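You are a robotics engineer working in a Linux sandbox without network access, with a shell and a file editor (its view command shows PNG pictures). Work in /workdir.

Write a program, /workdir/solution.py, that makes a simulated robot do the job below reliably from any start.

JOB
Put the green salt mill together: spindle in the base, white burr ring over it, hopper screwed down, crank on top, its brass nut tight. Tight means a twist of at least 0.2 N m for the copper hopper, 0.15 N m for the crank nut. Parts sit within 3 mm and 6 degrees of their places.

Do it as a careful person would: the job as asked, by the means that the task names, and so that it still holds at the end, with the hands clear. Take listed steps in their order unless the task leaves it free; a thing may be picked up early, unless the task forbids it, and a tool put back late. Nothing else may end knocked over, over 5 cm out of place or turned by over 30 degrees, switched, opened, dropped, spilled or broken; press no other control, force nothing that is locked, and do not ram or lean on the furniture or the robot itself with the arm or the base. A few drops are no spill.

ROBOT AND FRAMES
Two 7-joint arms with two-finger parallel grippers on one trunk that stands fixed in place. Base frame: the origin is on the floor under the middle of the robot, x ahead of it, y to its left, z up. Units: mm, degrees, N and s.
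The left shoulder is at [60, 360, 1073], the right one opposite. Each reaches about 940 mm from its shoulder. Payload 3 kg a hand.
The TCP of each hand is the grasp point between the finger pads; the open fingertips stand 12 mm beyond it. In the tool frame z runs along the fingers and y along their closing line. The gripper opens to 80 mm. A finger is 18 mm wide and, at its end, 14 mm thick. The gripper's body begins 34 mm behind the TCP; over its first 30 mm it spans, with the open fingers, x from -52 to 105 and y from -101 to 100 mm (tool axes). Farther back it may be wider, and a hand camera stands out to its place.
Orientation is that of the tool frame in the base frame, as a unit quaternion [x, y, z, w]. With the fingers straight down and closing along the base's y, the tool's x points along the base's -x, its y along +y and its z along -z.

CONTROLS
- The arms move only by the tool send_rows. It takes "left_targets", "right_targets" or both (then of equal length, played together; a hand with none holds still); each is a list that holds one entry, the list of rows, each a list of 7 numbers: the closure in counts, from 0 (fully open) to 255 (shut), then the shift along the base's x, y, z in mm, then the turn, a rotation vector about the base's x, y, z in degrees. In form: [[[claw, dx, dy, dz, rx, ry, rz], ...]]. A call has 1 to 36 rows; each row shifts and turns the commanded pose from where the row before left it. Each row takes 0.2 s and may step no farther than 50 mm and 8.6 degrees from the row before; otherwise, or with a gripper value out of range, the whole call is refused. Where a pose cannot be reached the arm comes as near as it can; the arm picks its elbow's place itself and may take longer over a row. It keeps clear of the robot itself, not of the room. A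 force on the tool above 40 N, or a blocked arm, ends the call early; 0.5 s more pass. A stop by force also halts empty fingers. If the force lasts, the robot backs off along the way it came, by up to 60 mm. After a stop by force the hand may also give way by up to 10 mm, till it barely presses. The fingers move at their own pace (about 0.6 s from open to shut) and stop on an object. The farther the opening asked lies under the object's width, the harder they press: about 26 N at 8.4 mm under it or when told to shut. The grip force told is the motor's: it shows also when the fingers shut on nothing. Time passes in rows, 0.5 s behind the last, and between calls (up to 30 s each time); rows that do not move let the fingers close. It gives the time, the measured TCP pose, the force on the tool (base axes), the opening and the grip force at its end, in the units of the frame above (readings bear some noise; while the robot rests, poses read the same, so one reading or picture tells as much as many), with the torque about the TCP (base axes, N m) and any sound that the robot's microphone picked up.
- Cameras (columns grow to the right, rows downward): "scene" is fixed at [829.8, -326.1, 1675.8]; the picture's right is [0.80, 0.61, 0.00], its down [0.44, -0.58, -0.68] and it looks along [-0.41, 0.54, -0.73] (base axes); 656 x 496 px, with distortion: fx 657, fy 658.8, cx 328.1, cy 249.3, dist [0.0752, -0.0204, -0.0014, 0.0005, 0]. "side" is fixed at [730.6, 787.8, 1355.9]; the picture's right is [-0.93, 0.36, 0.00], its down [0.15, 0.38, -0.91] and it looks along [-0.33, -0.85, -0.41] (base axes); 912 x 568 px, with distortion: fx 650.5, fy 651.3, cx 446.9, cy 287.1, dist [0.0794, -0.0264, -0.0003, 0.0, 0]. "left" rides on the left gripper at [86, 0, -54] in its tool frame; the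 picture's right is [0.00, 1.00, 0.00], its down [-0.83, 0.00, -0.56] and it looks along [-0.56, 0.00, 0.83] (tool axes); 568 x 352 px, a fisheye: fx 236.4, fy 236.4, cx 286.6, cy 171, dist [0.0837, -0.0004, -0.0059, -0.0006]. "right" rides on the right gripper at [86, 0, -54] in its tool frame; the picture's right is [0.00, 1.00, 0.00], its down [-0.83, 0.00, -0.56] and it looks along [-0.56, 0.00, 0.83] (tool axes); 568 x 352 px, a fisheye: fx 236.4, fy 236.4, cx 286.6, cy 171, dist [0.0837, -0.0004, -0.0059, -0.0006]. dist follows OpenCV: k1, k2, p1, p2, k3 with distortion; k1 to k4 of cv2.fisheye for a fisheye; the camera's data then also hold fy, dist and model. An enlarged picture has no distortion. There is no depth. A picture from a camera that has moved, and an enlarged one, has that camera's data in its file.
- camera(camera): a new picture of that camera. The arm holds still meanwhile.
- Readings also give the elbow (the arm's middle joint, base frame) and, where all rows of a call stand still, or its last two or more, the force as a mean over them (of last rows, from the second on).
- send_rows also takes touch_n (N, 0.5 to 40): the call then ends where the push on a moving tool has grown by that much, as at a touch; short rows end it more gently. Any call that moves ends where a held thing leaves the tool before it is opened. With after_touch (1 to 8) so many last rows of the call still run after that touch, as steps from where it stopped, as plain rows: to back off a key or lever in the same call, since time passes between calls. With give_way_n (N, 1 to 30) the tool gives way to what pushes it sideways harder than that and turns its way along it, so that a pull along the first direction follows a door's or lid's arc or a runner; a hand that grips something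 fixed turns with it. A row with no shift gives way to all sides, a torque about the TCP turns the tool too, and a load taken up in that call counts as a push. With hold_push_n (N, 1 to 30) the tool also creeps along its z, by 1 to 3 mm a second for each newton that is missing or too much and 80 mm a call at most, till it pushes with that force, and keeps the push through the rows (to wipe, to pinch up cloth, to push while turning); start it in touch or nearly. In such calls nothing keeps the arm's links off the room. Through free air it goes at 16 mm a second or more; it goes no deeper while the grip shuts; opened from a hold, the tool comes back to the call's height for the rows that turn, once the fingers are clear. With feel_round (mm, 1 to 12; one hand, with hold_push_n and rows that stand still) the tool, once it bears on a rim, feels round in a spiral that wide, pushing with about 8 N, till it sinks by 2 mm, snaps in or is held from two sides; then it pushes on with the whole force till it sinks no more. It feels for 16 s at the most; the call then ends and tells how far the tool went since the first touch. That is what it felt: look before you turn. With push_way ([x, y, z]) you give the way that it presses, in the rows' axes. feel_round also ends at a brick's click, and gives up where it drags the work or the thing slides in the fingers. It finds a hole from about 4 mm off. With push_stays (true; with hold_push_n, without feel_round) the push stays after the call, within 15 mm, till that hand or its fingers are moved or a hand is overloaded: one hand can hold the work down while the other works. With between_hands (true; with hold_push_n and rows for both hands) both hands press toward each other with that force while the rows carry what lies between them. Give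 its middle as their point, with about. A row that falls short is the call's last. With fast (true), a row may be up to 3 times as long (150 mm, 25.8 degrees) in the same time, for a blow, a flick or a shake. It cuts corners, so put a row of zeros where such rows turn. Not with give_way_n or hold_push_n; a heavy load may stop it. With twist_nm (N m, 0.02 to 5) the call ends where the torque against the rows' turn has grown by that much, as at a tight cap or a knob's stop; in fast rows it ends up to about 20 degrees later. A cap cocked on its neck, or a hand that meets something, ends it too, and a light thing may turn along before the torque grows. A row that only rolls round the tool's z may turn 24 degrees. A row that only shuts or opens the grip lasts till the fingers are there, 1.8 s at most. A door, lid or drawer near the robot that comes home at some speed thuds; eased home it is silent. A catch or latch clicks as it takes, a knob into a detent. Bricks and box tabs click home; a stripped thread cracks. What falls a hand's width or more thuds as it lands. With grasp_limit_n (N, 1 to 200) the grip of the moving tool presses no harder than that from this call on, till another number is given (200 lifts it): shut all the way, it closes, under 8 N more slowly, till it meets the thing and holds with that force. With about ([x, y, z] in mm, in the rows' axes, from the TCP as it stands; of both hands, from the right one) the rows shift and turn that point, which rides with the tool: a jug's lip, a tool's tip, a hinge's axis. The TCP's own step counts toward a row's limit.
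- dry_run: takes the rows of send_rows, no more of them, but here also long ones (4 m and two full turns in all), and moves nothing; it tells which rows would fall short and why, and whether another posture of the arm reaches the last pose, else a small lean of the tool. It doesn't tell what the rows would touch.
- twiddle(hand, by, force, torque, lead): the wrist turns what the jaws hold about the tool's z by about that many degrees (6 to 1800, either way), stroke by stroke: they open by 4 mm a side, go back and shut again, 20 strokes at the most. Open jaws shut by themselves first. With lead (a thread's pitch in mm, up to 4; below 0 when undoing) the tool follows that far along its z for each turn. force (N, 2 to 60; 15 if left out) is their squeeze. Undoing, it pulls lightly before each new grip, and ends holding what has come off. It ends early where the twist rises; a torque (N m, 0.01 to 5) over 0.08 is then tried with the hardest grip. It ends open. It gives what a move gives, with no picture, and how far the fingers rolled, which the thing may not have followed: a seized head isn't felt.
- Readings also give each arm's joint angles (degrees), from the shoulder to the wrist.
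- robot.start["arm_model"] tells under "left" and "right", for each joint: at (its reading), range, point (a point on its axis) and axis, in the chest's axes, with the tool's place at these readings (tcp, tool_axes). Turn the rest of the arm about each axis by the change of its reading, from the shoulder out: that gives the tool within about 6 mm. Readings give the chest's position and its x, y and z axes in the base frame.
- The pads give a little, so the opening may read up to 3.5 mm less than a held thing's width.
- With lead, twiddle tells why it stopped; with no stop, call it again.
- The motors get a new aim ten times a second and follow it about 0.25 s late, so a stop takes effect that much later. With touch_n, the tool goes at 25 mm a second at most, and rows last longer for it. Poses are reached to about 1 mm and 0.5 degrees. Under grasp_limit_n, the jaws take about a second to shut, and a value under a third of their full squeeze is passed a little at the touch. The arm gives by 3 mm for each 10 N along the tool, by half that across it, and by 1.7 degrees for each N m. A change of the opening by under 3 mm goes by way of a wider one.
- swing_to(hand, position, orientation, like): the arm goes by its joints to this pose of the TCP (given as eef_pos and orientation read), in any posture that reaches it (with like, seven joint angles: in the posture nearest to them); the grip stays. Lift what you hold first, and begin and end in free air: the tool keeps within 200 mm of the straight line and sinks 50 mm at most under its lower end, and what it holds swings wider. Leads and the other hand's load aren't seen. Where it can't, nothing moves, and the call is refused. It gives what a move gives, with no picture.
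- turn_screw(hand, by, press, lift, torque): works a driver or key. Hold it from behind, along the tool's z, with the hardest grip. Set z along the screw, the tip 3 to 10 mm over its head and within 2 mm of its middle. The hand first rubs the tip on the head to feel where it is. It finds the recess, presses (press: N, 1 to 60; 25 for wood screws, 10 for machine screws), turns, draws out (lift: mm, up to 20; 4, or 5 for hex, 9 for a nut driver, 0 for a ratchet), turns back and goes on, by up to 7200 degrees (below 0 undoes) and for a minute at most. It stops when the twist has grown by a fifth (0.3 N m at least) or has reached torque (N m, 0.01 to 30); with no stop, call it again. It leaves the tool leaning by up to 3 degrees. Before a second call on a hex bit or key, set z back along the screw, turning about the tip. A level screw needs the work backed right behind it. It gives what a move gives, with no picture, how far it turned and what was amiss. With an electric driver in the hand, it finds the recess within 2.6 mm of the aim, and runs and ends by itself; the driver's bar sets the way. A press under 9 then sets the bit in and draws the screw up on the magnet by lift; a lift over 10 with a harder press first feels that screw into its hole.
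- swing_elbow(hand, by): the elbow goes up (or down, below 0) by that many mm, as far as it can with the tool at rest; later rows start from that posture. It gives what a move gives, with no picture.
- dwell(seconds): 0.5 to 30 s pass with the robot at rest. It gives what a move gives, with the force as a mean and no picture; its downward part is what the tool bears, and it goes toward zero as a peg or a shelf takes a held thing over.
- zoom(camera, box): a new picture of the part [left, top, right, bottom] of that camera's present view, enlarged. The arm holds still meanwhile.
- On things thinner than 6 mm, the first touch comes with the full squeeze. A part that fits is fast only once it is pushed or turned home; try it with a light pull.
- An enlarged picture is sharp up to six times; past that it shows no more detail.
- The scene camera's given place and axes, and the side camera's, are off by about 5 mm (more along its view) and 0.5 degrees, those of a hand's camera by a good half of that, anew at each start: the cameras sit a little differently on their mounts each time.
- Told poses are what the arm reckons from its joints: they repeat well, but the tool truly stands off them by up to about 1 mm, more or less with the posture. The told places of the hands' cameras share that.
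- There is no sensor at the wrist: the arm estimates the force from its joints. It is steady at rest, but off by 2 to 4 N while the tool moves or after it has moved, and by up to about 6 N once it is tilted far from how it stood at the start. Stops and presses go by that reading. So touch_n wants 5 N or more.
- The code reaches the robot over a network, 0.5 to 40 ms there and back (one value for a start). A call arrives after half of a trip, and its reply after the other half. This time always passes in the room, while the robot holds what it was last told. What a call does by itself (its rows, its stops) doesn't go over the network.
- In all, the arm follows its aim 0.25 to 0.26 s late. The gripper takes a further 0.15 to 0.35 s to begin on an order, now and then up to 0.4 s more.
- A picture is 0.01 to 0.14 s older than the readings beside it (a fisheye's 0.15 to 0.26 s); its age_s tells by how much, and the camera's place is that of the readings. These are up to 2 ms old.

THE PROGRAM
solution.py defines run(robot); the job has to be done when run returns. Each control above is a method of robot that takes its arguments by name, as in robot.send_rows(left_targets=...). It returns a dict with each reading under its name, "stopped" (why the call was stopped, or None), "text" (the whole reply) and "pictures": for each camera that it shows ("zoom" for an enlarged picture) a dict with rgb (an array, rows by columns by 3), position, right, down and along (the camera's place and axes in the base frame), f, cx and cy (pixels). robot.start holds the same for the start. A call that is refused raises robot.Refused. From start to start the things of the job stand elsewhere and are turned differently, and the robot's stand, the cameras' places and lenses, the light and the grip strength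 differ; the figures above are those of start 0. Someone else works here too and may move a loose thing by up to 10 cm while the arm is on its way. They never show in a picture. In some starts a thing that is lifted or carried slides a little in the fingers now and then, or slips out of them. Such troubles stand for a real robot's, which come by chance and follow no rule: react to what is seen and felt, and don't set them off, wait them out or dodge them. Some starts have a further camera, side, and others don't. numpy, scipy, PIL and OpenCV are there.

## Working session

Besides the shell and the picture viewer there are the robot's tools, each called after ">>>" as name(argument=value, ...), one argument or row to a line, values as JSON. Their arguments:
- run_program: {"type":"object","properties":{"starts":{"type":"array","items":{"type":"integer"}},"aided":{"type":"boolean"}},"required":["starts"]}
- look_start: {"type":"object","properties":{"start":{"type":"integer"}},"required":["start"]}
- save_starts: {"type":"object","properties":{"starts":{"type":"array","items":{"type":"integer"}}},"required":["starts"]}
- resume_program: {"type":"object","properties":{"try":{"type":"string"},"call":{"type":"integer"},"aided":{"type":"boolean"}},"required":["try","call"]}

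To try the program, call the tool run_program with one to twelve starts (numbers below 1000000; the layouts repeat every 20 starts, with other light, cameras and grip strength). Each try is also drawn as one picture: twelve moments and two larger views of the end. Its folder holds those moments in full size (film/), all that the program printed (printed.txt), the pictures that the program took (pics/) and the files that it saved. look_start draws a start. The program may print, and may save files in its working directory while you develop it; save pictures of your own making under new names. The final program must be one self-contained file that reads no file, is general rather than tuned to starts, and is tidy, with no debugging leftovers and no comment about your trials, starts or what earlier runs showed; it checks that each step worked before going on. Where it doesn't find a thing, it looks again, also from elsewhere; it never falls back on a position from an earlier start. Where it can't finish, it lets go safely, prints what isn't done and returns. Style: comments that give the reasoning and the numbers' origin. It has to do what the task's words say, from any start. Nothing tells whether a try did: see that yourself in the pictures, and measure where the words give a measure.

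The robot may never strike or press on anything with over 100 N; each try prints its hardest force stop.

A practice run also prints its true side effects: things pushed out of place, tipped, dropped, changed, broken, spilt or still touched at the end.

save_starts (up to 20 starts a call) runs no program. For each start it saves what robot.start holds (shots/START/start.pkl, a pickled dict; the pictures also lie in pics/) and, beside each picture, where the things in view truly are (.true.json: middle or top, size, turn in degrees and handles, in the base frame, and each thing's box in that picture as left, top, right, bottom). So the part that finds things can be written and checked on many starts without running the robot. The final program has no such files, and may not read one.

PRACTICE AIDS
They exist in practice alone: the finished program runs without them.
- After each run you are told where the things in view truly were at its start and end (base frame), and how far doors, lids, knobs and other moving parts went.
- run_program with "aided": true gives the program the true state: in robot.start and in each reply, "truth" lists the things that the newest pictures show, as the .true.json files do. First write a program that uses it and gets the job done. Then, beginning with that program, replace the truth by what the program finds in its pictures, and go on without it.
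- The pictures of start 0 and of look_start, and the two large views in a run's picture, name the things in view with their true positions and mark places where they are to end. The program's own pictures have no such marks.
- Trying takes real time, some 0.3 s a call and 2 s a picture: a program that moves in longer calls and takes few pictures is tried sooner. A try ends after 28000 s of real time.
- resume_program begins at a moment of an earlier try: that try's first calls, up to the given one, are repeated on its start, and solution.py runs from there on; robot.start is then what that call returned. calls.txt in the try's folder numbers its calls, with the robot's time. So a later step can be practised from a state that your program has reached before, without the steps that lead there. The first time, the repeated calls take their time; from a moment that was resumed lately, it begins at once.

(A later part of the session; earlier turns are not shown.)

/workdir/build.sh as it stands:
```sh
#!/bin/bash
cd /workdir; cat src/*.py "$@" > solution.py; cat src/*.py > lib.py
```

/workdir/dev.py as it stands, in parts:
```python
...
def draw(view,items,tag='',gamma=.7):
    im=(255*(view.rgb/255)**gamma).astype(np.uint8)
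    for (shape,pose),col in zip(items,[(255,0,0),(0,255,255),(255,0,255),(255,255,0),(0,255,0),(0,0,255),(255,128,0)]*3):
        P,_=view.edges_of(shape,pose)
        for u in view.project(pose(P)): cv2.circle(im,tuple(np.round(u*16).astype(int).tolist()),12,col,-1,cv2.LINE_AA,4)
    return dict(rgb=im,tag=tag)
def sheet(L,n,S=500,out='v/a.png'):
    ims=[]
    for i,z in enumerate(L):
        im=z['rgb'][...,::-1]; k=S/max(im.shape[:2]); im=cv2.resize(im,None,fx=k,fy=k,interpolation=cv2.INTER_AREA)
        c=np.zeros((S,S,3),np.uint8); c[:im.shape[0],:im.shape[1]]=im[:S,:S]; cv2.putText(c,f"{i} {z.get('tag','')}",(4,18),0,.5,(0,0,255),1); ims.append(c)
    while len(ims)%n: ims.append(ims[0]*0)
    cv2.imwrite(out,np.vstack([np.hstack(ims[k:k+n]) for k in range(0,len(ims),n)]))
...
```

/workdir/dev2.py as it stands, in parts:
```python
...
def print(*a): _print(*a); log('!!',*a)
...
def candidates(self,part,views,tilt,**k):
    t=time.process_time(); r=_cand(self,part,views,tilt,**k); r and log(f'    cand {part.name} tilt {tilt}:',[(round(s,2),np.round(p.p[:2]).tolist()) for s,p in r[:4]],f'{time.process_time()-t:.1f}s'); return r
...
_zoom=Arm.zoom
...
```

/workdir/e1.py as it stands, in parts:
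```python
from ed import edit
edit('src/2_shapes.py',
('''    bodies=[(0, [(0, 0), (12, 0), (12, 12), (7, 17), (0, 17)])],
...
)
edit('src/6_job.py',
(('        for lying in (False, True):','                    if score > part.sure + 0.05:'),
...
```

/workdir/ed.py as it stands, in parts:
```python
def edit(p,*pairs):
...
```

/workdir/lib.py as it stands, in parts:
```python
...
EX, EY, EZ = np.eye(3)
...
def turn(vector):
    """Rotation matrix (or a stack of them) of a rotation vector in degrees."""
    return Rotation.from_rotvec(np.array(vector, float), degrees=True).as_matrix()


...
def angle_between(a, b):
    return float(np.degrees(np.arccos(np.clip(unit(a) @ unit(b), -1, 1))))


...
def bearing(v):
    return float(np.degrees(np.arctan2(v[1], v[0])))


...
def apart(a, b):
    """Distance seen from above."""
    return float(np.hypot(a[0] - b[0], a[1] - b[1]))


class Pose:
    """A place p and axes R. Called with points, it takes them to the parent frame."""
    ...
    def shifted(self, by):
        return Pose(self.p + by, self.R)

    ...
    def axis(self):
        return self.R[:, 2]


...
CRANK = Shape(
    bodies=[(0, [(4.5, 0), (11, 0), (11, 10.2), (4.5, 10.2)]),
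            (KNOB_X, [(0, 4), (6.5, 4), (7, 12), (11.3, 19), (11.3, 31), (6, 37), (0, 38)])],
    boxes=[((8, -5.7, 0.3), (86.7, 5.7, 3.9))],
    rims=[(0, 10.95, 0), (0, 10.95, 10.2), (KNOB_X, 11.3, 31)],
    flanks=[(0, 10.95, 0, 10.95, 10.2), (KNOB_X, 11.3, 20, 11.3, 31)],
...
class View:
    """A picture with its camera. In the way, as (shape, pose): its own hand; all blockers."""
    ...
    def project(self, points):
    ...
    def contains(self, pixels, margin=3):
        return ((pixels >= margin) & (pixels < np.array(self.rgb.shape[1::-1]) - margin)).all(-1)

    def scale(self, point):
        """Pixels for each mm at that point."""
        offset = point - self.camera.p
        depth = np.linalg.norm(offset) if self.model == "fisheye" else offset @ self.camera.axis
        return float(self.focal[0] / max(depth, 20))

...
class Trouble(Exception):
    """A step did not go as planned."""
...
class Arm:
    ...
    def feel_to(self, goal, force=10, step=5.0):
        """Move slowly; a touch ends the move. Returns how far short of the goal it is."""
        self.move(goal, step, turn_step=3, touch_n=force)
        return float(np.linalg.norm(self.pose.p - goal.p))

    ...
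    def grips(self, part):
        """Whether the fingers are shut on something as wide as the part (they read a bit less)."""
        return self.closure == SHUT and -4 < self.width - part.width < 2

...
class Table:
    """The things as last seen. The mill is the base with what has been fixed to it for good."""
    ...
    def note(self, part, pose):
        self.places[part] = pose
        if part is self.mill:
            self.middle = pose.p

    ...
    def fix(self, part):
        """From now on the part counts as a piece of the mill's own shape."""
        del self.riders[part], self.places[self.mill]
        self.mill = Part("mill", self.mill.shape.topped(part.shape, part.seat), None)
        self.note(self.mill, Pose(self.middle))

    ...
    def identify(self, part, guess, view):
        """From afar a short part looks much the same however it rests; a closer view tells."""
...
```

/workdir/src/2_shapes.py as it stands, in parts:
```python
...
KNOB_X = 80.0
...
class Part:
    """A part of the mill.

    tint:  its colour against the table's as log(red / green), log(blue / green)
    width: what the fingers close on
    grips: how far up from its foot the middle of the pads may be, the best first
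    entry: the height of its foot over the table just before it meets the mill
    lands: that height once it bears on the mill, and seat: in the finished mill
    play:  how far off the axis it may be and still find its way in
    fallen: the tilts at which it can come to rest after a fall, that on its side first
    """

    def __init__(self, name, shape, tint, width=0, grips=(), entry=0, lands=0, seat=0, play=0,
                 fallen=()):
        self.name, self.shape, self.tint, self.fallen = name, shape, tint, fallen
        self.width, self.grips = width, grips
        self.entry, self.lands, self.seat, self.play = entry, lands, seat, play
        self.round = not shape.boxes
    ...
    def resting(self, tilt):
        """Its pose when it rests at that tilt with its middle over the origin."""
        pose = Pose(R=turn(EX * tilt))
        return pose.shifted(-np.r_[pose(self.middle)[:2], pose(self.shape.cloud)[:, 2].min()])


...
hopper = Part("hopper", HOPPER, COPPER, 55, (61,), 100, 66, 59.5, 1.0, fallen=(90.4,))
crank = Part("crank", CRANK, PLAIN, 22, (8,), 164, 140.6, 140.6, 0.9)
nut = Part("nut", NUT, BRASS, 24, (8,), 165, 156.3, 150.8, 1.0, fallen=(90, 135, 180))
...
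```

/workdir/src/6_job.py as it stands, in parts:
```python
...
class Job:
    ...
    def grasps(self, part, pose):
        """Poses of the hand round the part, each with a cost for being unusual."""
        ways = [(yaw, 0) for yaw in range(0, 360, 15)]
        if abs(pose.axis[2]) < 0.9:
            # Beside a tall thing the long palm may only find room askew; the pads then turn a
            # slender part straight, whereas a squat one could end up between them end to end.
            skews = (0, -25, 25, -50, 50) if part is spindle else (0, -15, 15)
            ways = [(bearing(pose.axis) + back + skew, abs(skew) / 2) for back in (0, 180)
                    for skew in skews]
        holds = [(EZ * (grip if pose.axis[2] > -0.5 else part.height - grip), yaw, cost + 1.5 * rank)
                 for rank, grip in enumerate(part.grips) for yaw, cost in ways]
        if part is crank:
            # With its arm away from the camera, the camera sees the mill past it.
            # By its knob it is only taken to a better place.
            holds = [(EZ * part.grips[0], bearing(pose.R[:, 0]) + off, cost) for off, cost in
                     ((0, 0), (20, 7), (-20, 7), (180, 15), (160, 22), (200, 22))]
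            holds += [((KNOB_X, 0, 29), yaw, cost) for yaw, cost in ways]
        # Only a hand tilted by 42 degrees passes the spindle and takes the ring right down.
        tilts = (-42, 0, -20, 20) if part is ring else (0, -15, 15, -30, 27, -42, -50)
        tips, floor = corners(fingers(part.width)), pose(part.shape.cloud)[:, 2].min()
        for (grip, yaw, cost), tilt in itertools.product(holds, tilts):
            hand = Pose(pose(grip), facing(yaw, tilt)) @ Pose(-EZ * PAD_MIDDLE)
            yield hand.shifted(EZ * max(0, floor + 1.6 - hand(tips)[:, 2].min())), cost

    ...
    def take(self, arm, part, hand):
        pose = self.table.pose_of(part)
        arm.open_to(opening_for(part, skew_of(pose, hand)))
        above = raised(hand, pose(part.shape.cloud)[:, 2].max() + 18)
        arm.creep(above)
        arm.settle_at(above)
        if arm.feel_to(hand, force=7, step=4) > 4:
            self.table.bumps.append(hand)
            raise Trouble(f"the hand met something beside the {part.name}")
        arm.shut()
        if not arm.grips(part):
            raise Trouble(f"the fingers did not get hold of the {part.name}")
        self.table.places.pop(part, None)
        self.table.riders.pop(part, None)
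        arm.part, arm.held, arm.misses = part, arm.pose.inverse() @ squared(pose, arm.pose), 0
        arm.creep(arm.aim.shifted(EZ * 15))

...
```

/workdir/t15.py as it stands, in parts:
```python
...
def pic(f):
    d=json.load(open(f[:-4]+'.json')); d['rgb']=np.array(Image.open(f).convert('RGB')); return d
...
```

View /workdir/runs/051_start34/film.png

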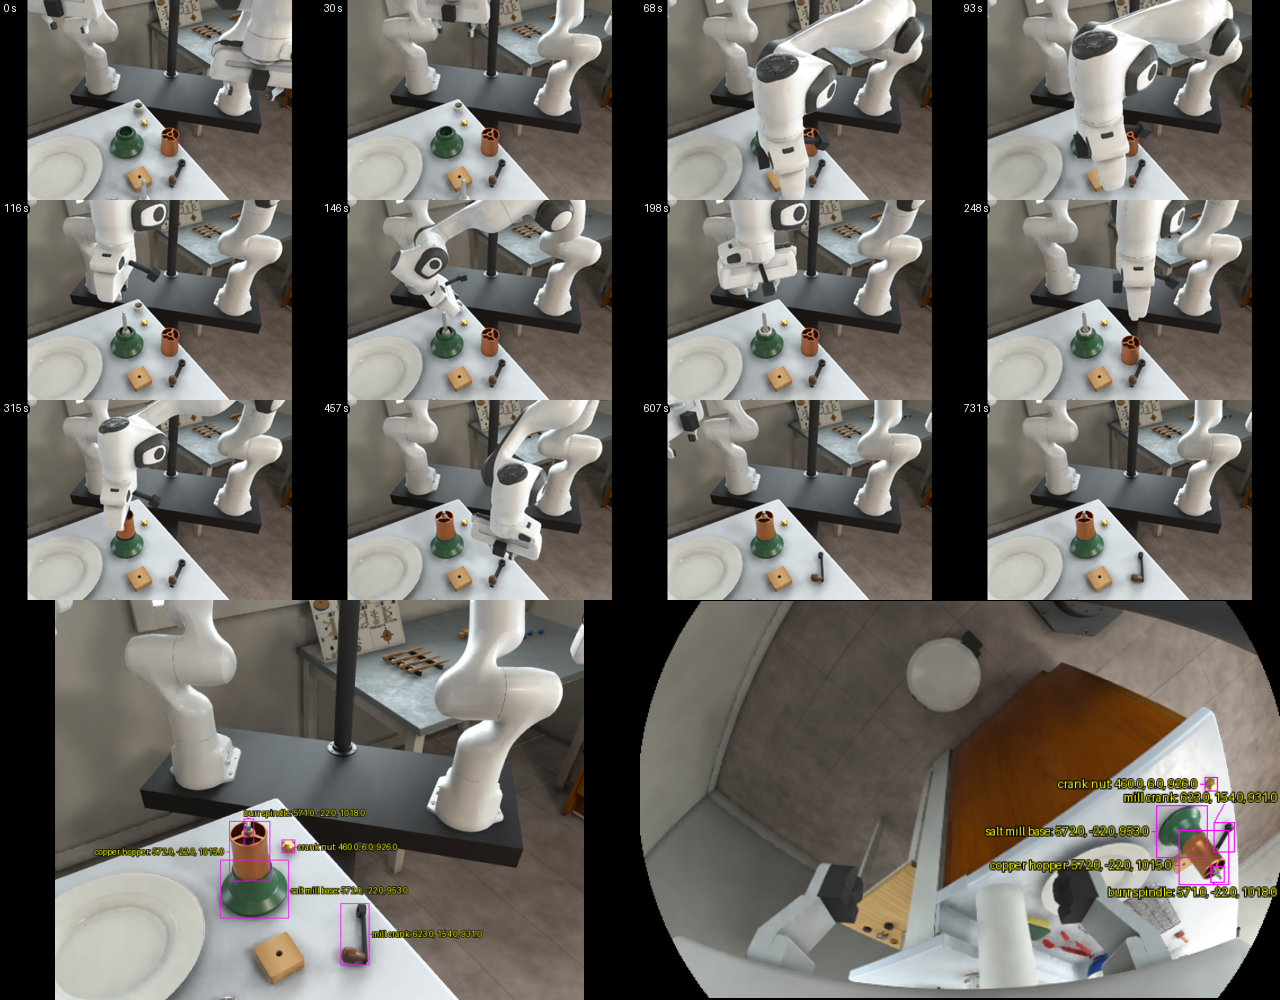

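```bash
cd /workdir && sed -n '170,200p;296,348p' runs/051_start19/log.txt | grep -v "review\|cand " | cut -c1-330; grep -n "stop" runs/051_start19/printed.txt | head
```

```text
    fit#67 see_mill MILL [512.1, -9.3, 917.6] ax[0.0, 0.0] up yaw0.0 s=0.85 moved [0.4, 0.5, -0.2]
    [362.8] right send_rows {'touch_n': 10} -> [512.3, -9.3, 1170.3] yaw 90 tilt 0 w=55.2 gf=43.2 F=[0.6, 1.4, -1.6] Tz=0.0 | 
    [366.9] right send_rows {'touch_n': 10} -> [513.2, -9.3, 1081.3] yaw 90 tilt 0 w=55.2 gf=43.0 F=[0.1, -0.1, -1.1] Tz=0.01 | 
    [378.6] right send_rows {'touch_n': 6} -> [511.5, -8.4, 1048.3] yaw 90 tilt 0 w=55.2 gf=43.1 F=[1.3, 0.6, 1.7] Tz=0.06 | stopped in row 25 (right hand): the force on the tool changed by as much as was asked; the commanded pose now lies on the row's line, as far along as the tool got
[381.2 cpu 70] check_seat hopper
    truth [('base', [511.0, -9.0, 953.0], -96.0, 0), ('hopper', [511.0, -9.0, 1021.0], -82.0, 0)]
    fit#68 see_mill MILL [512.1, -9.0, 917.6] ax[0.0, 0.0] up yaw0.0 s=0.81 moved [-0.0, 0.3, -0.1]
    fit#69 see_rider HOPPER [511.9, -9.2, 983.7] ax[0.0, 0.0] up yaw0.0 s=0.87 moved [-0.3, -0.2, 1.7]
[384.7 cpu 71] screw_down right hopper
    [390.8] right send_rows {'touch_n': 10} -> [512.7, -9.0, 1054.5] yaw 90 tilt 0 w=71.2 gf=0.1 F=[1.5, -1.6, 0.8] Tz=0.08 | 
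    [469.0] right twiddle {'hand': 'right', 'by': 1080, 'force': 15, 'torque': 0.3, 'lead': 2.0} -> [511.6, -9.7, 1047.6] yaw -62 tilt 0 w=69.9 gf=0.0 F=[0.6, 0.4, 0.4] Tz=0.01 | fingers rolled: 1050.0 / strokes: 7
    truth [('hopper', [511.0, -9.0, 1015.0], -51.0, 0)]
    fit#70 see_rider HOPPER [511.9, -10.0, 978.5] ax[0.0, 0.0] up yaw0.0 s=0.90 moved [-0.2, -1.0, -3.6]
    [471.4] right send_rows {'touch_n': 10} -> [512.1, -10.5, 1048.5] yaw -62 tilt 0 w=69.9 gf=0.2 F=[0.1, -0.1, 0.0] Tz=0.03 | 
    [508.9] right twiddle {'hand': 'right', 'by': 1080, 'force': 15, 'torque': 0.3, 'lead': 2.0} -> [512.5, -8.8, 1048.9] yaw 53 tilt 0 w=69.9 gf=0.0 F=[0.6, 0.8, 1.2] Tz=0.03 | fingers rolled: 107.0 / strokes: 3 / stopped: the twist at the wrist rose to the torque asked for
    truth [('base', [512.0, -9.0, 953.0], -102.0, 0), ('spindle', [513.0, -9.0, 1018.0], -33.0, 0), ('ring', [512.0, -9.0, 985.0], 161.0, 0), ('hopper', [512.0, -9.0, 1015.0], -160.0, 0)]
    fit#71 see_rider HOPPER [512.8, -8.3, 977.8] ax[0.0, 0.0] up yaw0.0 s=0.88 moved [0.7, 0.7, -4.3]
    [513.2] right send_rows {'grasp_limit_n': 200} -> [512.3, -9.1, 1049.0] yaw 53 tilt 0 w=54.8 gf=43.2 F=[1.0, 0.3, 0.8] Tz=0.01 | 
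[515.9 cpu 72] check_seat hopper
    truth [('base', [512.0, -8.0, 953.0], -109.0, 0), ('spindle', [512.0, -8.0, 1018.0], -41.0, 0), ('ring', [512.0, -8.0, 985.0], 154.0, 0), ('hopper', [512.0, -8.0, 1015.0], -167.0, 0)]
    fit#72 see_mill MILL [512.7, -8.8, 917.9] ax[0.0, 0.0] up yaw0.0 s=0.73 moved [0.6, 0.2, 0.3]
    fit#73 see_rider HOPPER [512.3, -8.3, 977.6] ax[0.0, 0.0] up yaw0.0 s=0.88 moved [-0.4, 0.4, -4.8]
[519.3 cpu 73] mount crank
[519.3 cpu 73] pick crank
[519.3 cpu 73] plan_grasp crank
    -> right [408.3, 78.0, 931.4] yaw 81 tilt -0
[526.8 cpu 76] plan_grasp crank
    -> right [408.2, 80.5, 931.5] yaw 81 tilt -0
    [536.6] right send_rows {'touch_n': 10} -> [408.0, 81.5, 990.5] yaw 81 tilt 0 w=79.8 gf=0.1 F=[0.8, 0.8, 0.8] Tz=0.02 | 
    [683.8] right dwell {'seconds': 0.8} -> [513.3, -8.5, 1088.0] yaw 79 tilt 0 w=39.8 gf=0.1 F=[0.8, -1.0, 0.4] Tz=-0.01 | stops so far: 1, the hardest at 40 N
    [684.9] right send_rows {} -> [513.3, -8.5, 1087.5] yaw 79 tilt 0 w=39.8 gf=0.1 F=[1.9, -0.8, 1.0] Tz=-0.07 | stops so far: 1, the hardest at 40 N
    [686.2] right dwell {'seconds': 0.8} -> [513.2, -8.5, 1087.5] yaw 79 tilt 0 w=39.8 gf=0.0 F=[2.0, -0.9, 1.0] Tz=-0.09 | stops so far: 1, the hardest at 40 N
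    [687.4] right send_rows {} -> [513.1, -8.5, 1087.8] yaw 79 tilt 0 w=39.8 gf=0.0 F=[1.9, 0.2, 0.2] Tz=0.0 | stops so far: 1, the hardest at 40 N
    [688.7] right dwell {'seconds': 0.8} -> [513.1, -8.5, 1087.9] yaw 79 tilt 0 w=39.8 gf=0.1 F=[1.9, 0.3, -0.1] Tz=0.0 | stops so far: 1, the hardest at 40 N
    [689.8] right send_rows {} -> [513.6, -8.3, 1088.2] yaw 79 tilt 0 w=39.8 gf=0.0 F=[1.0, 0.6, 0.0] Tz=-0.01 | stops so far: 1, the hardest at 40 N
    [691.1] right dwell {'seconds': 0.8} -> [513.5, -8.4, 1088.0] yaw 79 tilt 0 w=39.8 gf=0.1 F=[1.1, 0.4, 0.0] Tz=0.02 | stops so far: 1, the hardest at 40 N
    [692.2] right send_rows {} -> [513.4, -8.3, 1088.1] yaw 79 tilt 0 w=39.8 gf=0.1 F=[1.4, 0.5, 0.9] Tz=0.03 | stops so far: 1, the hardest at 40 N
    [693.5] right dwell {'seconds': 0.8} -> [513.4, -8.4, 1088.1] yaw 79 tilt 0 w=39.8 gf=0.0 F=[1.4, 0.8, 0.9] Tz=0.04 | stops so far: 1, the hardest at 40 N
    [760.5] right twiddle {'hand': 'right', 'by': 1080, 'force': 15, 'torque': 0.25, 'lead': 1.0} -> [511.3, -7.6, 1085.3] yaw -62 tilt 1 w=36.0 gf=0.0 F=[1.4, -0.8, 0.3] Tz=0.09 | stops so far: 1, the hardest at 40 N / fingers rolled: 1040.0 / strokes: 7
    [761.9] right dwell {'seconds': 0.8} -> [511.3, -7.6, 1085.3] yaw -62 tilt 1 w=36.0 gf=0.0 F=[1.8, -0.5, 0.4] Tz=0.05 | stops so far: 1, the hardest at 40 N
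    truth [('spindle', [512.0, -8.0, 1019.0], 48.0, 1), ('crank', [498.0, 32.0, 1073.0], 108.0, 6), ('nut', [512.0, -7.0, 1081.0], 75.0, 1)]
    fit#106 see_rider NUT [511.8, -7.5, 1072.3] ax[0.0, 0.0] up yaw0.0 s=0.88 moved [-0.7, 0.5, -1.5]
    [762.7] right send_rows {'touch_n': 10} -> [511.9, -7.1, 1087.3] yaw -62 tilt 0 w=36.0 gf=0.1 F=[1.6, 0.3, 0.7] Tz=-0.02 | stops so far: 1, the hardest at 40 N
    [764.0] right dwell {'seconds': 0.8} -> [511.9, -7.2, 1087.1] yaw -62 tilt 0 w=36.0 gf=0.0 F=[1.5, 0.2, 0.4] Tz=0.02 | stops so far: 1, the hardest at 40 N
    [829.1] right twiddle {'hand': 'right', 'by': 1080, 'force': 15, 'torque': 0.25, 'lead': 1.0} -> [512.3, -8.5, 1084.6] yaw -53 tilt 1 w=36.0 gf=0.0 F=[0.6, 0.6, 0.6] Tz=0.0 | stops so far: 1, the hardest at 40 N / fingers rolled: 890.0 / strokes: 6
    [830.4] right dwell {'seconds': 0.8} -> [512.3, -8.5, 1084.7] yaw -53 tilt 1 w=36.0 gf=0.1 F=[0.6, 0.7, 0.5] Tz=0.0 | stops so far: 1, the hardest at 40 N
    truth [('crank', [499.0, 33.0, 1074.0], 108.0, 6), ('nut', [512.0, -7.0, 1078.0], -95.0, 1)]
    fit#107 see_rider NUT [512.1, -7.5, 1069.6] ax[0.0, 0.0] up yaw0.0 s=0.92 moved [-0.4, 0.5, -4.2]
    [831.3] right send_rows {'touch_n': 10} -> [511.9, -7.3, 1084.3] yaw -53 tilt 0 w=36.0 gf=0.2 F=[0.8, 0.1, 1.4] Tz=0.05 | stops so far: 1, the hardest at 40 N
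    [832.6] right dwell {'seconds': 0.8} -> [511.9, -7.5, 1084.0] yaw -53 tilt 0 w=36.0 gf=0.1 F=[0.8, 0.0, 1.0] Tz=0.04 | stops so far: 1, the hardest at 40 N
    [903.4] right twiddle {'hand': 'right', 'by': 1080, 'force': 15, 'torque': 0.25, 'lead': 1.0} -> [511.2, -8.8, 1082.4] yaw 103 tilt 1 w=36.8 gf=0.0 F=[1.8, 0.0, 1.7] Tz=-0.04 | stops so far: 1, the hardest at 40 N / fingers rolled: 551.0 / strokes: 7 / stopped: the twist at the wrist rose to the torque asked for
    [904.7] right dwell {'seconds': 0.8} -> [511.2, -8.8, 1082.4] yaw 103 tilt 1 w=36.8 gf=0.1 F=[1.9, -0.2, 1.6] Tz=-0.05 | stops so far: 1, the hardest at 40 N
    truth [('crank', [498.0, 31.0, 1077.0], 110.0, 1), ('nut', [511.0, -7.0, 1077.0], 31.0, 1)]
    fit#108 see_rider NUT [511.1, -6.5, 1067.8] ax[0.0, 0.0] up yaw0.0 s=0.81 moved [-1.4, 1.5, -6.0]
    [908.4] right send_rows {} -> [510.8, -8.6, 1082.6] yaw 203 tilt 0 w=36.8 gf=0.0 F=[0.7, -0.5, -0.6] Tz=0.08 | stops so far: 1, the hardest at 40 N
    [909.9] right send_rows {'grasp_limit_n': 200} -> [510.8, -8.6, 1082.6] yaw 203 tilt 0 w=22.8 gf=43.1 F=[0.7, -0.4, -0.5] Tz=0.1 | stops so far: 1, the hardest at 40 N
    [911.0] right send_rows {} -> [510.9, -8.5, 1082.5] yaw 183 tilt 0 w=22.6 gf=42.8 F=[-0.1, -0.4, -0.7] Tz=0.19 | stops so far: 1, the hardest at 40 N
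    [912.1] right send_rows {} -> [511.1, -8.5, 1082.4] yaw 163 tilt 0 w=22.6 gf=42.8 F=[1.5, 1.3, 1.9] Tz=0.37 | stops so far: 1, the hardest at 40 N
    [913.2] right send_rows {} -> [511.1, -8.5, 1082.4] yaw 144 tilt 0 w=22.6 gf=43.2 F=[-0.2, -0.3, 1.2] Tz=0.32 | stops so far: 1, the hardest at 40 N
    [914.4] right send_rows {} -> [511.2, -8.7, 1082.3] yaw 123 tilt 0 w=22.9 gf=43.1 F=[1.8, -0.2, -0.1] Tz=0.14 | stops so far: 1, the hardest at 40 N
    [915.5] right send_rows {} -> [511.1, -9.1, 1082.3] yaw 103 tilt 0 w=22.9 gf=42.9 F=[0.6, 0.3, 1.3] Tz=0.23 | stops so far: 1, the hardest at 40 N
    [916.7] right send_rows {} -> [510.9, -9.0, 1082.2] yaw 83 tilt 0 w=22.6 gf=43.3 F=[0.7, 0.0, 1.4] Tz=0.36 | stops so far: 1, the hardest at 40 N
    [917.9] right send_rows {} -> [510.7, -8.7, 1082.2] yaw 63 tilt 0 w=22.9 gf=43.1 F=[0.4, -0.2, 0.2] Tz=0.1 | stops so far: 1, the hardest at 40 N
    [919.0] right send_rows {} -> [510.8, -8.6, 1082.2] yaw 43 tilt 0 w=22.9 gf=42.4 F=[0.5, 1.0, 1.1] Tz=0.31 | stops so far: 1, the hardest at 40 N
    [920.1] right send_rows {} -> [511.1, -8.5, 1082.2] yaw 23 tilt 0 w=22.6 gf=42.9 F=[1.1, -0.2, 0.7] Tz=0.28 | stops so far: 1, the hardest at 40 N
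    [921.2] right send_rows {} -> [511.3, -8.5, 1082.1] yaw 3 tilt 0 w=22.9 gf=43.0 F=[0.9, -0.7, 1.1] Tz=0.25 | stops so far: 1, the hardest at 40 N
    [922.3] right send_rows {} -> [511.0, -8.7, 1082.3] yaw -17 tilt 0 w=22.9 gf=43.4 F=[1.0, 1.2, 0.6] Tz=0.27 | stops so far: 1, the hardest at 40 N
    [923.4] right send_rows {} -> [511.2, -8.8, 1082.0] yaw -37 tilt 0 w=22.6 gf=42.6 F=[2.2, 0.3, 0.5] Tz=0.22 | stops so far: 1, the hardest at 40 N
    [924.7] right send_rows {} -> [511.2, -8.8, 1082.0] yaw -37 tilt 0 w=39.6 gf=0.1 F=[2.0, 0.5, 0.1] Tz=-0.04 | stops so far: 1, the hardest at 40 N
    [927.2] right dwell {'seconds': 2} -> [511.2, -8.8, 1082.0] yaw -37 tilt 0 w=39.6 gf=0.1 F=[2.0, 0.5, -0.2] Tz=-0.07 | stops so far: 1, the hardest at 40 N
  PUSH [3.2, 4.0, 3.8, 1.1, 3.3, 3.2, 2.0, 4.0, 2.7, 2.1, 4.8, 3.2]
    [928.1] left send_rows {} -> [511.3, 74.7, 1078.6] yaw -89 tilt 90 w=0.0 gf=33.9 F=[-0.1, 2.9, 0.8] Tz=-0.17 | stops so far: 1, the hardest at 40 N
    [930.0] left send_rows {} -> [510.0, 144.8, 1078.6] yaw -89 tilt 90 w=0.0 gf=33.3 F=[-0.8, 3.5, 0.1] Tz=-0.17 | stops so far: 1, the hardest at 40 N
    [932.8] left send_rows {} -> [510.1, 144.9, 1225.2] yaw -89 tilt 90 w=0.0 gf=33.4 F=[-0.8, 5.0, -1.6] Tz=-0.16 | stops so far: 1, the hardest at 40 N
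    [936.9] left send_rows {} -> [328.6, 501.3, 1228.2] yaw 0 tilt 0 w=0.0 gf=33.1 F=[0.4, -0.2, -1.4] Tz=-0.24 | stops so far: 1, the hardest at 40 N
[936.9 cpu 94] check_seat nut
    [938.6] right send_rows {} -> [511.9, -8.3, 1148.6] yaw -37 tilt 0 w=39.6 gf=0.1 F=[1.5, 1.1, 0.3] Tz=-0.1 | stops so far: 1, the hardest at 40 N
    [939.9] right dwell {'seconds': 0.8} -> [511.9, -8.3, 1148.4] yaw -37 tilt 0 w=39.6 gf=0.1 F=[1.4, 0.7, 0.5] Tz=-0.07 | stops so far: 1, the hardest at 40 N
    truth [('spindle', [512.0, -8.0, 1019.0], 41.0, 0), ('crank', [499.0, 31.0, 1077.0], 109.0, 0), ('nut', [512.0, -7.0, 1077.0], -19.0, 0)]
    fit#109 see_mill MILL [512.3, -8.6, 918.1] ax[0.0, 0.0] up yaw0.0 s=0.67 moved [-0.1, -0.6, 0.1]
    fit#110 see_rider NUT [512.2, -7.5, 1068.4] ax[0.0, 0.0] up yaw0.0 s=0.92 moved [-0.2, 1.1, -5.5]
!! The mill is together.
```

```bash
cd /workdir && n=$(grep -n "stops so far" runs/051_start19/log.txt | head -1 | cut -d: -f1); sed -n "$((n-32)),$((n+6))p" runs/051_start19/log.txt | grep -v "review\|cand " | cut -c1-400
```

```text
    fit#82 see_spindle_end SPINDLE_END [512.3, -8.3, 960.7] ax[0.0, 0.0] up yaw19.4 s=0.82 moved [0.0, -0.2, -0.3]
    [575.2] right send_rows {'touch_n': 10} -> [512.1, -8.4, 1119.3] yaw 19 tilt 0 w=21.8 gf=42.4 F=[0.4, 0.6, -1.1] Tz=0.04 | 
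[575.2 cpu 82] see_held right
    truth [('crank', [550.0, 5.0, 1125.0], 19.0, 0)]
    fit#83 see_held CRANK [512.2, -8.3, 1105.9] ax[0.2, 0.1] up yaw19.2 s=0.85 moved [-0.1, -0.0, 0.0]
    fit#84 see_held CRANK [512.7, -8.1, 1105.6] ax[-0.0, 0.2] up yaw19.2 s=0.84 moved [0.5, 0.2, -0.3]
    fit#85 see_held CRANK [512.5, -8.2, 1105.7] ax[0.1, 0.1] up yaw19.2 s=0.84 moved [0.2, 0.1, 2.2]
    fit#86 see_held CRANK [513.0, -8.0, 1105.4] ax[-0.1, 0.1] up yaw19.2 s=0.85 moved [0.4, 0.1, -0.3]
    held [-0.5, 0.0, 13.7] ax[-0.2, 0.4] down yaw-179.8
  HELD crank true-est [-0.6, -0.1, 0.4] true-prior [-0.3, 0.1, 0.2] tilt true 0 est 0.2
    fit#87 see_mill MILL [512.4, -8.3, 918.0] ax[0.0, 0.0] up yaw0.0 s=0.82 moved [0.1, -0.1, 0.0]
    fit#88 see_spindle_end SPINDLE_END [512.4, -8.3, 960.7] ax[0.0, 0.0] up yaw19.7 s=0.87 moved [-0.0, -0.0, -0.3]
    [580.3] right send_rows {'touch_n': 10} -> [511.3, -8.8, 1120.0] yaw 19 tilt 0 w=21.8 gf=42.7 F=[1.0, 1.1, 0.1] Tz=-0.05 | 
    [581.8] right send_rows {'touch_n': 10} -> [511.6, -8.5, 1095.7] yaw 19 tilt 0 w=21.8 gf=43.8 F=[2.2, -0.8, 0.3] Tz=-0.03 | 
    [587.5] right send_rows {'touch_n': 6} -> [512.2, -8.2, 1071.3] yaw 19 tilt 0 w=21.8 gf=43.6 F=[1.3, 1.6, 2.0] Tz=0.11 | stopped in row 19 (right hand): the force on the tool changed by as much as was asked; the commanded pose now lies on the row's line, as far along as the tool got
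[590.1 cpu 85] check_seat crank
    truth [('spindle', [512.0, -8.0, 1019.0], -41.0, 0), ('crank', [552.0, 6.0, 1073.0], 19.0, 6)]
    fit#89 see_mill MILL [512.7, -8.4, 918.0] ax[0.0, 0.0] up yaw0.0 s=0.81 moved [0.3, -0.1, -0.0]
    fit#90 see_crank CRANK [512.7, -8.4, 1058.6] ax[3.8, 1.3] up yaw19.4 s=0.75 moved [0.0, 0.0, 0.0]
    fit#91 see_crank CRANK [513.4, -8.2, 1057.9] ax[5.1, 1.8] up yaw19.5 s=0.78 moved [0.7, 0.1, -0.7]
    fit#92 see_rider HUB [512.8, -8.3, 1059.1] ax[5.1, 1.8] up yaw19.5 s=0.79 moved [0.0, 0.1, -4.5]
[593.3 cpu 86] mount nut
[593.3 cpu 86] pick nut
[593.3 cpu 86] plan_grasp nut
    -> right [415.4, -102.5, 931.4] yaw 75 tilt -0
[601.1 cpu 88] plan_grasp nut
    -> right [415.3, -102.0, 931.6] yaw 75 tilt -0
    [611.0] right send_rows {'touch_n': 10} -> [414.0, -103.1, 971.4] yaw 75 tilt 0 w=79.6 gf=0.1 F=[1.4, 0.4, 1.4] Tz=0.0 | 
    fit#95 see_loose NUT [414.5, -100.6, 917.6] ax[0.0, 0.0] up yaw-33.6 s=0.94 moved [-0.8, 1.4, -0.4]
    [615.3] right send_rows {'touch_n': 10} -> [415.2, -101.0, 952.4] yaw 75 tilt 0 w=39.6 gf=0.0 F=[1.2, -0.7, 1.2] Tz=0.08 | 
    [628.3] right send_rows {'touch_n': 7} -> [414.3, -100.4, 930.7] yaw 75 tilt 0 w=39.6 gf=0.0 F=[1.2, -0.5, 1.6] Tz=0.01 | stops so far: 1, the hardest at 40 N / stopped in row 6 (right hand): the force on the tool passed its limit at 40 N (the readings are from after the stop); the commanded pose is now the measured one
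    [629.9] right send_rows {'grasp_limit_n': 200} -> [414.4, -100.3, 930.6] yaw 75 tilt 0 w=22.6 gf=43.4 F=[0.7, -0.4, 1.8] Tz=0.01 | stops so far: 1, the hardest at 40 N
    [631.0] right send_rows {'touch_n': 10} -> [414.5, -100.6, 945.5] yaw 75 tilt 0 w=22.6 gf=43.0 F=[-0.6, -1.1, -0.5] Tz=0.09 | stops so far: 1, the hardest at 40 N
[631.0 cpu 90] insert right
    [638.7] right send_rows {} -> [413.9, -100.6, 1119.7] yaw 75 tilt 0 w=22.6 gf=42.7 F=[1.5, -0.3, 0.9] Tz=0.07 | stops so far: 1, the hardest at 40 N
    [640.0] right send_rows {} -> [414.5, -100.2, 1131.9] yaw 75 tilt 0 w=22.6 gf=42.9 F=[1.4, -0.6, 0.3] Tz=0.01 | stops so far: 1, the hardest at 40 N
    [642.3] right send_rows {} -> [512.5, -8.2, 1131.6] yaw 79 tilt 0 w=22.6 gf=42.8 F=[0.5, -0.1, 1.8] Tz=0.03 | stops so far: 1, the hardest at 40 N
```

```bash
cd /workdir && cat ed.py t15.py t16.py | head -90; grep -n "" runs/051_start34/calls.txt | awk '$2>455 && $2<495' | cut -c1-100; ls runs/051_start34/pics | wc -l
```

```text
def edit(p,*pairs):
    s=open(p).read()
    for a,b in pairs:
        if isinstance(a,tuple):
            i=s.index(a[0]); j=s.index(a[1],i) if a[1] else len(s); s=s[:i]+b+s[j:]
        else:
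            assert s.count(a)==1,(p,a,s.count(a)); s=s.replace(a,b)
    open(p,'w').write(s)
from dev import *
import json,glob,os
from PIL import Image
def pic(f):
    d=json.load(open(f[:-4]+'.json')); d['rgb']=np.array(Image.open(f).convert('RGB')); return d
if __name__=='__main__':
    L=[]
    for f in sorted(glob.glob('runs/040_start2/pics/*_zoom.png')):
        n=int(os.path.basename(f)[:3])
        if n<390: continue
        v=View(pic(f)); u=v.project(np.array([582,335,929.])); s=v.scale(np.array([582,335,929.]))
        if s>3.2 and v.contains(u,40):
            r=int(22*s); x,y=u.astype(int); L.append(dict(rgb=np.ascontiguousarray(v.rgb[max(0,y-r):y+r,max(0,x-r):x+r]),tag=f'{n} {s:.1f}'))
    print(len(L)); sheet(L[:15],5,260)
from t15 import *
t=Table(); t.note(t.mill,Pose((487,90,918))); P=np.array((491,359,930.))
for n in (672,673,678,679,680,681,682,683,687,688,689,691,696,697,702,703,704,705,712):
    v=View(pic(f'runs/042_start2/pics/{n}_zoom.png')); u=v.project(P); s=v.scale(P)
    if not v.contains(u,30): continue
    if s<2.5:
        c=t.candidates(nut,[v],(0,))+t.candidates(nut,[v],nut.fallen); print(n,'wide',[(round(s,2),round(apart(p(nut.middle),P))) for s,p in c[:4]]); continue
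    p,sc=t.identify(nut,Pose((*P[:2],918)),v)
    print(n,f'{s:.1f} tilt {angle_between(p.axis,EZ):.0f} y{bearing(p.axis):.0f} s={sc:.2f} d{apart(p(nut.middle),P):.0f}')
235:235 455.3 s send_rows
236:236 456.6 s dwell
237:237 459.3 s send_rows
238:238 460.8 s send_rows
239:239 462.0 s send_rows
240:240 462.0 s dry_run
241:241 465.7 s send_rows
242:242 467.1 s dwell
243:243 468.4 s send_rows
244:244 470.9 s send_rows
245:245 472.9 s dry_run
246:246 472.9 s dry_run
247:247 474.4 s send_rows
248:248 475.1 s send_rows
249:249 476.5 s dwell
250:250 476.5 s zoom
251:251 481.0 s zoom
252:252 484.8 s send_rows
253:253 484.8 s dry_run
254:254 488.5 s send_rows
255:255 489.9 s dwell
256:256 489.9 s zoom
257:257 489.9 s zoom
190
```

```bash
cd /workdir && cp -r src src_051 && python3 - <<'E'
from ed import edit
edit('src/2_shapes.py',
('''        pose = Pose(R=turn(EX * tilt))
        return pose.shifted(-np.r_[pose(self.middle)[:2], pose(self.shape.cloud)[:, 2].min()])
''','''        # On its side the crank also dips, until both its ends touch.
        dips = (0,) if self.round or not tilt else range(-5, 6)
        poses = [Pose(R=turn(EY * dip) @ turn(EX * tilt)) for dip in dips]
        poses = [pose.shifted(-np.r_[pose(self.middle)[:2], pose(self.shape.cloud)[:, 2].min()])
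                 for pose in poses]
        return min(poses, key=lambda pose: pose(self.middle)[2])
'''),
('22, (8,), 164, 140.6, 140.6, 0.9)','22, (8,), 164, 140.6, 140.6, 0.9, fallen=(77, -77))'),
('the tilts at which it can come to rest after a fall, that on its side first','the tilts about x at which it can come to rest after a fall'))
edit('src/6_job.py',
(('''            # With its arm away from the camera, the camera sees''','''        # Only a hand tilted by 42'''),
'''            # By its knob it is only stood up or taken to a better place.
            holds = [((KNOB_X, 0, 29), yaw, cost) for yaw, cost in ways]
        if part is crank and pose.axis[2] > 0.9:
            # With its arm away from the camera, the camera sees the mill past it.
            holds += [(EZ * part.grips[0], bearing(pose.R[:, 0]) + off, cost) for off, cost in
                      ((0, 0), (20, 7), (-20, 7), (180, 15), (160, 22), (200, 22))]
'''),
('''        if arm.feel_to(hand, force=7, step=4) > 4:
            self.table.bumps.append(hand)
            raise Trouble(f"the hand met something beside the {part.name}")
''','''        # The fingertips end so close to the table that they must arrive very slowly.
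        for goal, step in (hand.shifted(EZ * 3), 4), (hand, 1):
            if arm.feel_to(goal, force=7, step=step) > 3.5:
                self.table.bumps.append(hand)
                raise Trouble(f"the hand met something beside the {part.name}")
'''))
E
./build.sh dev2.py; cat > t18.py <<'E'
from t15 import *
import time
t=Table(); t.note(t.mill,Pose((572,-22,918))); P=np.array((623,154,931.))
for tl_ in crank.fallen: p=crank.resting(tl_); print(np.round(p.R,2).tolist(),np.round(p(crank.middle),1))
L=[]
for f in sorted(glob.glob('runs/051_start34/pics/*_zoom.png')):
    n=int(os.path.basename(f)[:3])
    if n<250 or n>300: continue
    v=View(pic(f)); u=v.project(P); s=v.scale(P)
    if not v.contains(u,30): continue
    t0=time.time()
    if s<2.5:
        c=t.candidates(crank,[v],crank.fallen); print(n,'wide',[(round(s,2),round(apart(p(crank.middle),P))) for s,p in c[:4]],round(time.time()-t0,1)); continue
    p,sc=t.identify(crank,Pose((581.3,157.7,917.8),turn(EZ*11)),v)
    print(n,f'{s:.1f} tilt {angle_between(p.axis,EZ):.0f} y{bearing(p.R[:,0]):.0f} s={sc:.2f} d{np.round(p(crank.middle)-P,1)}',round(time.time()-t0,1))
    L.append((v,p))
import pickle; pickle.dump(L,open('/tmp/L.pkl','wb'))
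E
python3 t18.py; cat dev.py
```

```text
[[1.0, 0.05, 0.01], [0.0, 0.22, -0.97], [-0.05, 0.97, 0.22]] [ 0.  0. 13.]
[[1.0, -0.05, 0.01], [0.0, 0.22, 0.97], [-0.05, -0.97, 0.22]] [ 0.  0. 13.]
256 wide [(0.57, 113), (0.56, 105), (0.56, 141), (0.55, 124)] 6.2
262 4.2 tilt 0 y-12 s=0.93 d[17.3  6.9  6. ] 2.0
288 wide [(0.58, 119), (0.56, 146), (0.51, 133), (0.46, 212)] 5.7
289 2.5 tilt 77 y11 s=0.67 d[-1.   2.1  0. ] 2.2
296 wide [(0.72, 6), (0.55, 312), (0.54, 287), (0.54, 272)] 6.8
from lib import *
import pickle
K0=Pose([-.86,.94,.81],turn([.2,-.12,-.17]).T)
def V0(z):
    v=View(z); v.camera=v.camera@K0; return v
def draw(view,items,tag='',gamma=.7):
    im=(255*(view.rgb/255)**gamma).astype(np.uint8)
    for (shape,pose),col in zip(items,[(255,0,0),(0,255,255),(255,0,255),(255,255,0),(0,255,0),(0,0,255),(255,128,0)]*3):
        P,_=view.edges_of(shape,pose)
        for u in view.project(pose(P)): cv2.circle(im,tuple(np.round(u*16).astype(int).tolist()),12,col,-1,cv2.LINE_AA,4)
    return dict(rgb=im,tag=tag)
def sheet(L,n,S=500,out='v/a.png'):
    ims=[]
    for i,z in enumerate(L):
        im=z['rgb'][...,::-1]; k=S/max(im.shape[:2]); im=cv2.resize(im,None,fx=k,fy=k,interpolation=cv2.INTER_AREA)
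        c=np.zeros((S,S,3),np.uint8); c[:im.shape[0],:im.shape[1]]=im[:S,:S]; cv2.putText(c,f"{i} {z.get('tag','')}",(4,18),0,.5,(0,0,255),1); ims.append(c)
    while len(ims)%n: ims.append(ims[0]*0)
    cv2.imwrite(out,np.vstack([np.hstack(ims[k:k+n]) for k in range(0,len(ims),n)]))
def tune(make,x0,views,pose_of,ws=(1,.7,.5,.4,.3,.3),sig=1.):
    """fit shape params: make(x)->Shape, pose_of(x,view)->Pose"""
    x=np.array(x0,float)
    for w in ws:
        A=[];B=[]
        for v in views:
            sh=make(x,v); po=pose_of(x,v); P,T=v.edges_of(sh,po); 
            if len(P)<3: continue
            P=po(P); n=v.normals(P,T@po.R.T); u=v.project(P); d,wt=v.nearest_edges(u,n,max(2,round(w*v.scale(P.mean(0)))))
            J=[]
            for e in np.eye(len(x)):
                s2=make(x+.05*e,v); p2=pose_of(x+.05*e,v); s2.bodies=[]; s2.boxes=[]; Q,_=s2.edges(p2,v.camera.p); Q=p2(Q)
                j=np.linalg.norm(P[:,None]-Q[None],axis=2).argmin(1); J.append(((v.project(Q[j])-u)*n).sum(1)/.05)
            A.append(np.array(J).T*np.sqrt(wt)[:,None]); B.append(d*np.sqrt(wt))
        A=np.vstack(A);B=np.hstack(B); m=np.zeros(len(x))
        for it in range(10):
            W=1/np.sqrt(1+(A@m-B)**2); m=np.linalg.lstsq(np.vstack([A*W[:,None],np.eye(len(x))/sig]),np.r_[B*W,(x0-x)/sig],rcond=None)[0]
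        x=x+m
    return x
```

```bash
cd /workdir && cat > t18.py <<'E'
from t15 import *
import time
t=Table(); t.note(t.mill,Pose((572,-22,918))); t.riders[ring]=Pose(EZ*56); t.fix(ring); t.riders[hopper]=Pose(EZ*59); t.fix(hopper); t.riders[spindle]=Pose(EZ*43)
t.note(block,Pose((687,55,918),turn(EZ*-135))); t.note(nut,Pose((460,6,918)))
P=np.array((623,154,931.))
L=[]
for f in sorted(glob.glob('runs/051_start34/pics/*_zoom.png')):
    n=int(os.path.basename(f)[:3])
    if n<270 or n>345: continue
    v=View(pic(f)); u=v.project(P); s=v.scale(P)
    if not v.contains(u,30): continue
    t0=time.time()
    if s<2.3:
        c=t.candidates(crank,[v],crank.fallen); print(n,f'wide {s:.1f}',[(round(s,2),round(apart(p(crank.middle),P))) for s,p in c[:4]],round(time.time()-t0,1)); continue
    p,sc=t.identify(crank,Pose((581.3,157.7,917.8),turn(EZ*11)),v)
    print(n,f'{s:.1f} tilt {angle_between(p.axis,EZ):.0f} y{bearing(p.R[:,0]):.0f} s={sc:.2f} d{np.round(p(crank.middle)-P,1)}',round(time.time()-t0,1))
    d=draw(v,[(CRANK,p)],f'{n}'); x,y=u.astype(int); r=int(60*s); d['rgb']=np.ascontiguousarray(d['rgb'][max(0,y-r):y+r,max(0,x-r):x+r]); L.append(d)
sheet(L[:4],2,600)
E
python3 t18.py
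```

```text
288 wide 1.3 [(0.58, 119), (0.56, 146), (0.55, 100), (0.51, 133)] 6.4
289 2.5 tilt 77 y11 s=0.67 d[-1.   2.1  0. ] 2.5
296 wide 1.1 [(0.72, 6), (0.55, 312), (0.54, 286), (0.54, 272)] 7.9
304 wide 1.4 [(0.73, 2), (0.47, 18), (0.47, 27), (0.45, 40)] 6.8
305 2.6 tilt 77 y11 s=0.80 d[-1.7  1.5  0. ] 2.5
312 wide 1.4 [(0.83, 4), (0.53, 336), (0.53, 328), (0.52, 321)] 8.1
320 wide 1.1 [(0.5, 376)] 5.6
321 wide 1.1 [] 2.9
322 2.7 tilt 77 y11 s=0.76 d[-2.7  1.8  0. ] 2.6
328 wide 1.1 [(0.82, 5), (0.66, 328), (0.61, 326), (0.51, 279)] 8.1
333 wide 1.5 [(0.82, 4), (0.54, 243), (0.53, 43), (0.5, 39)] 6.8
340 wide 1.5 [(0.75, 3), (0.66, 58), (0.54, 24), (0.49, 3)] 8.2
341 2.6 tilt 77 y11 s=0.77 d[ 2.2 -1.7  0. ] 2.5
```

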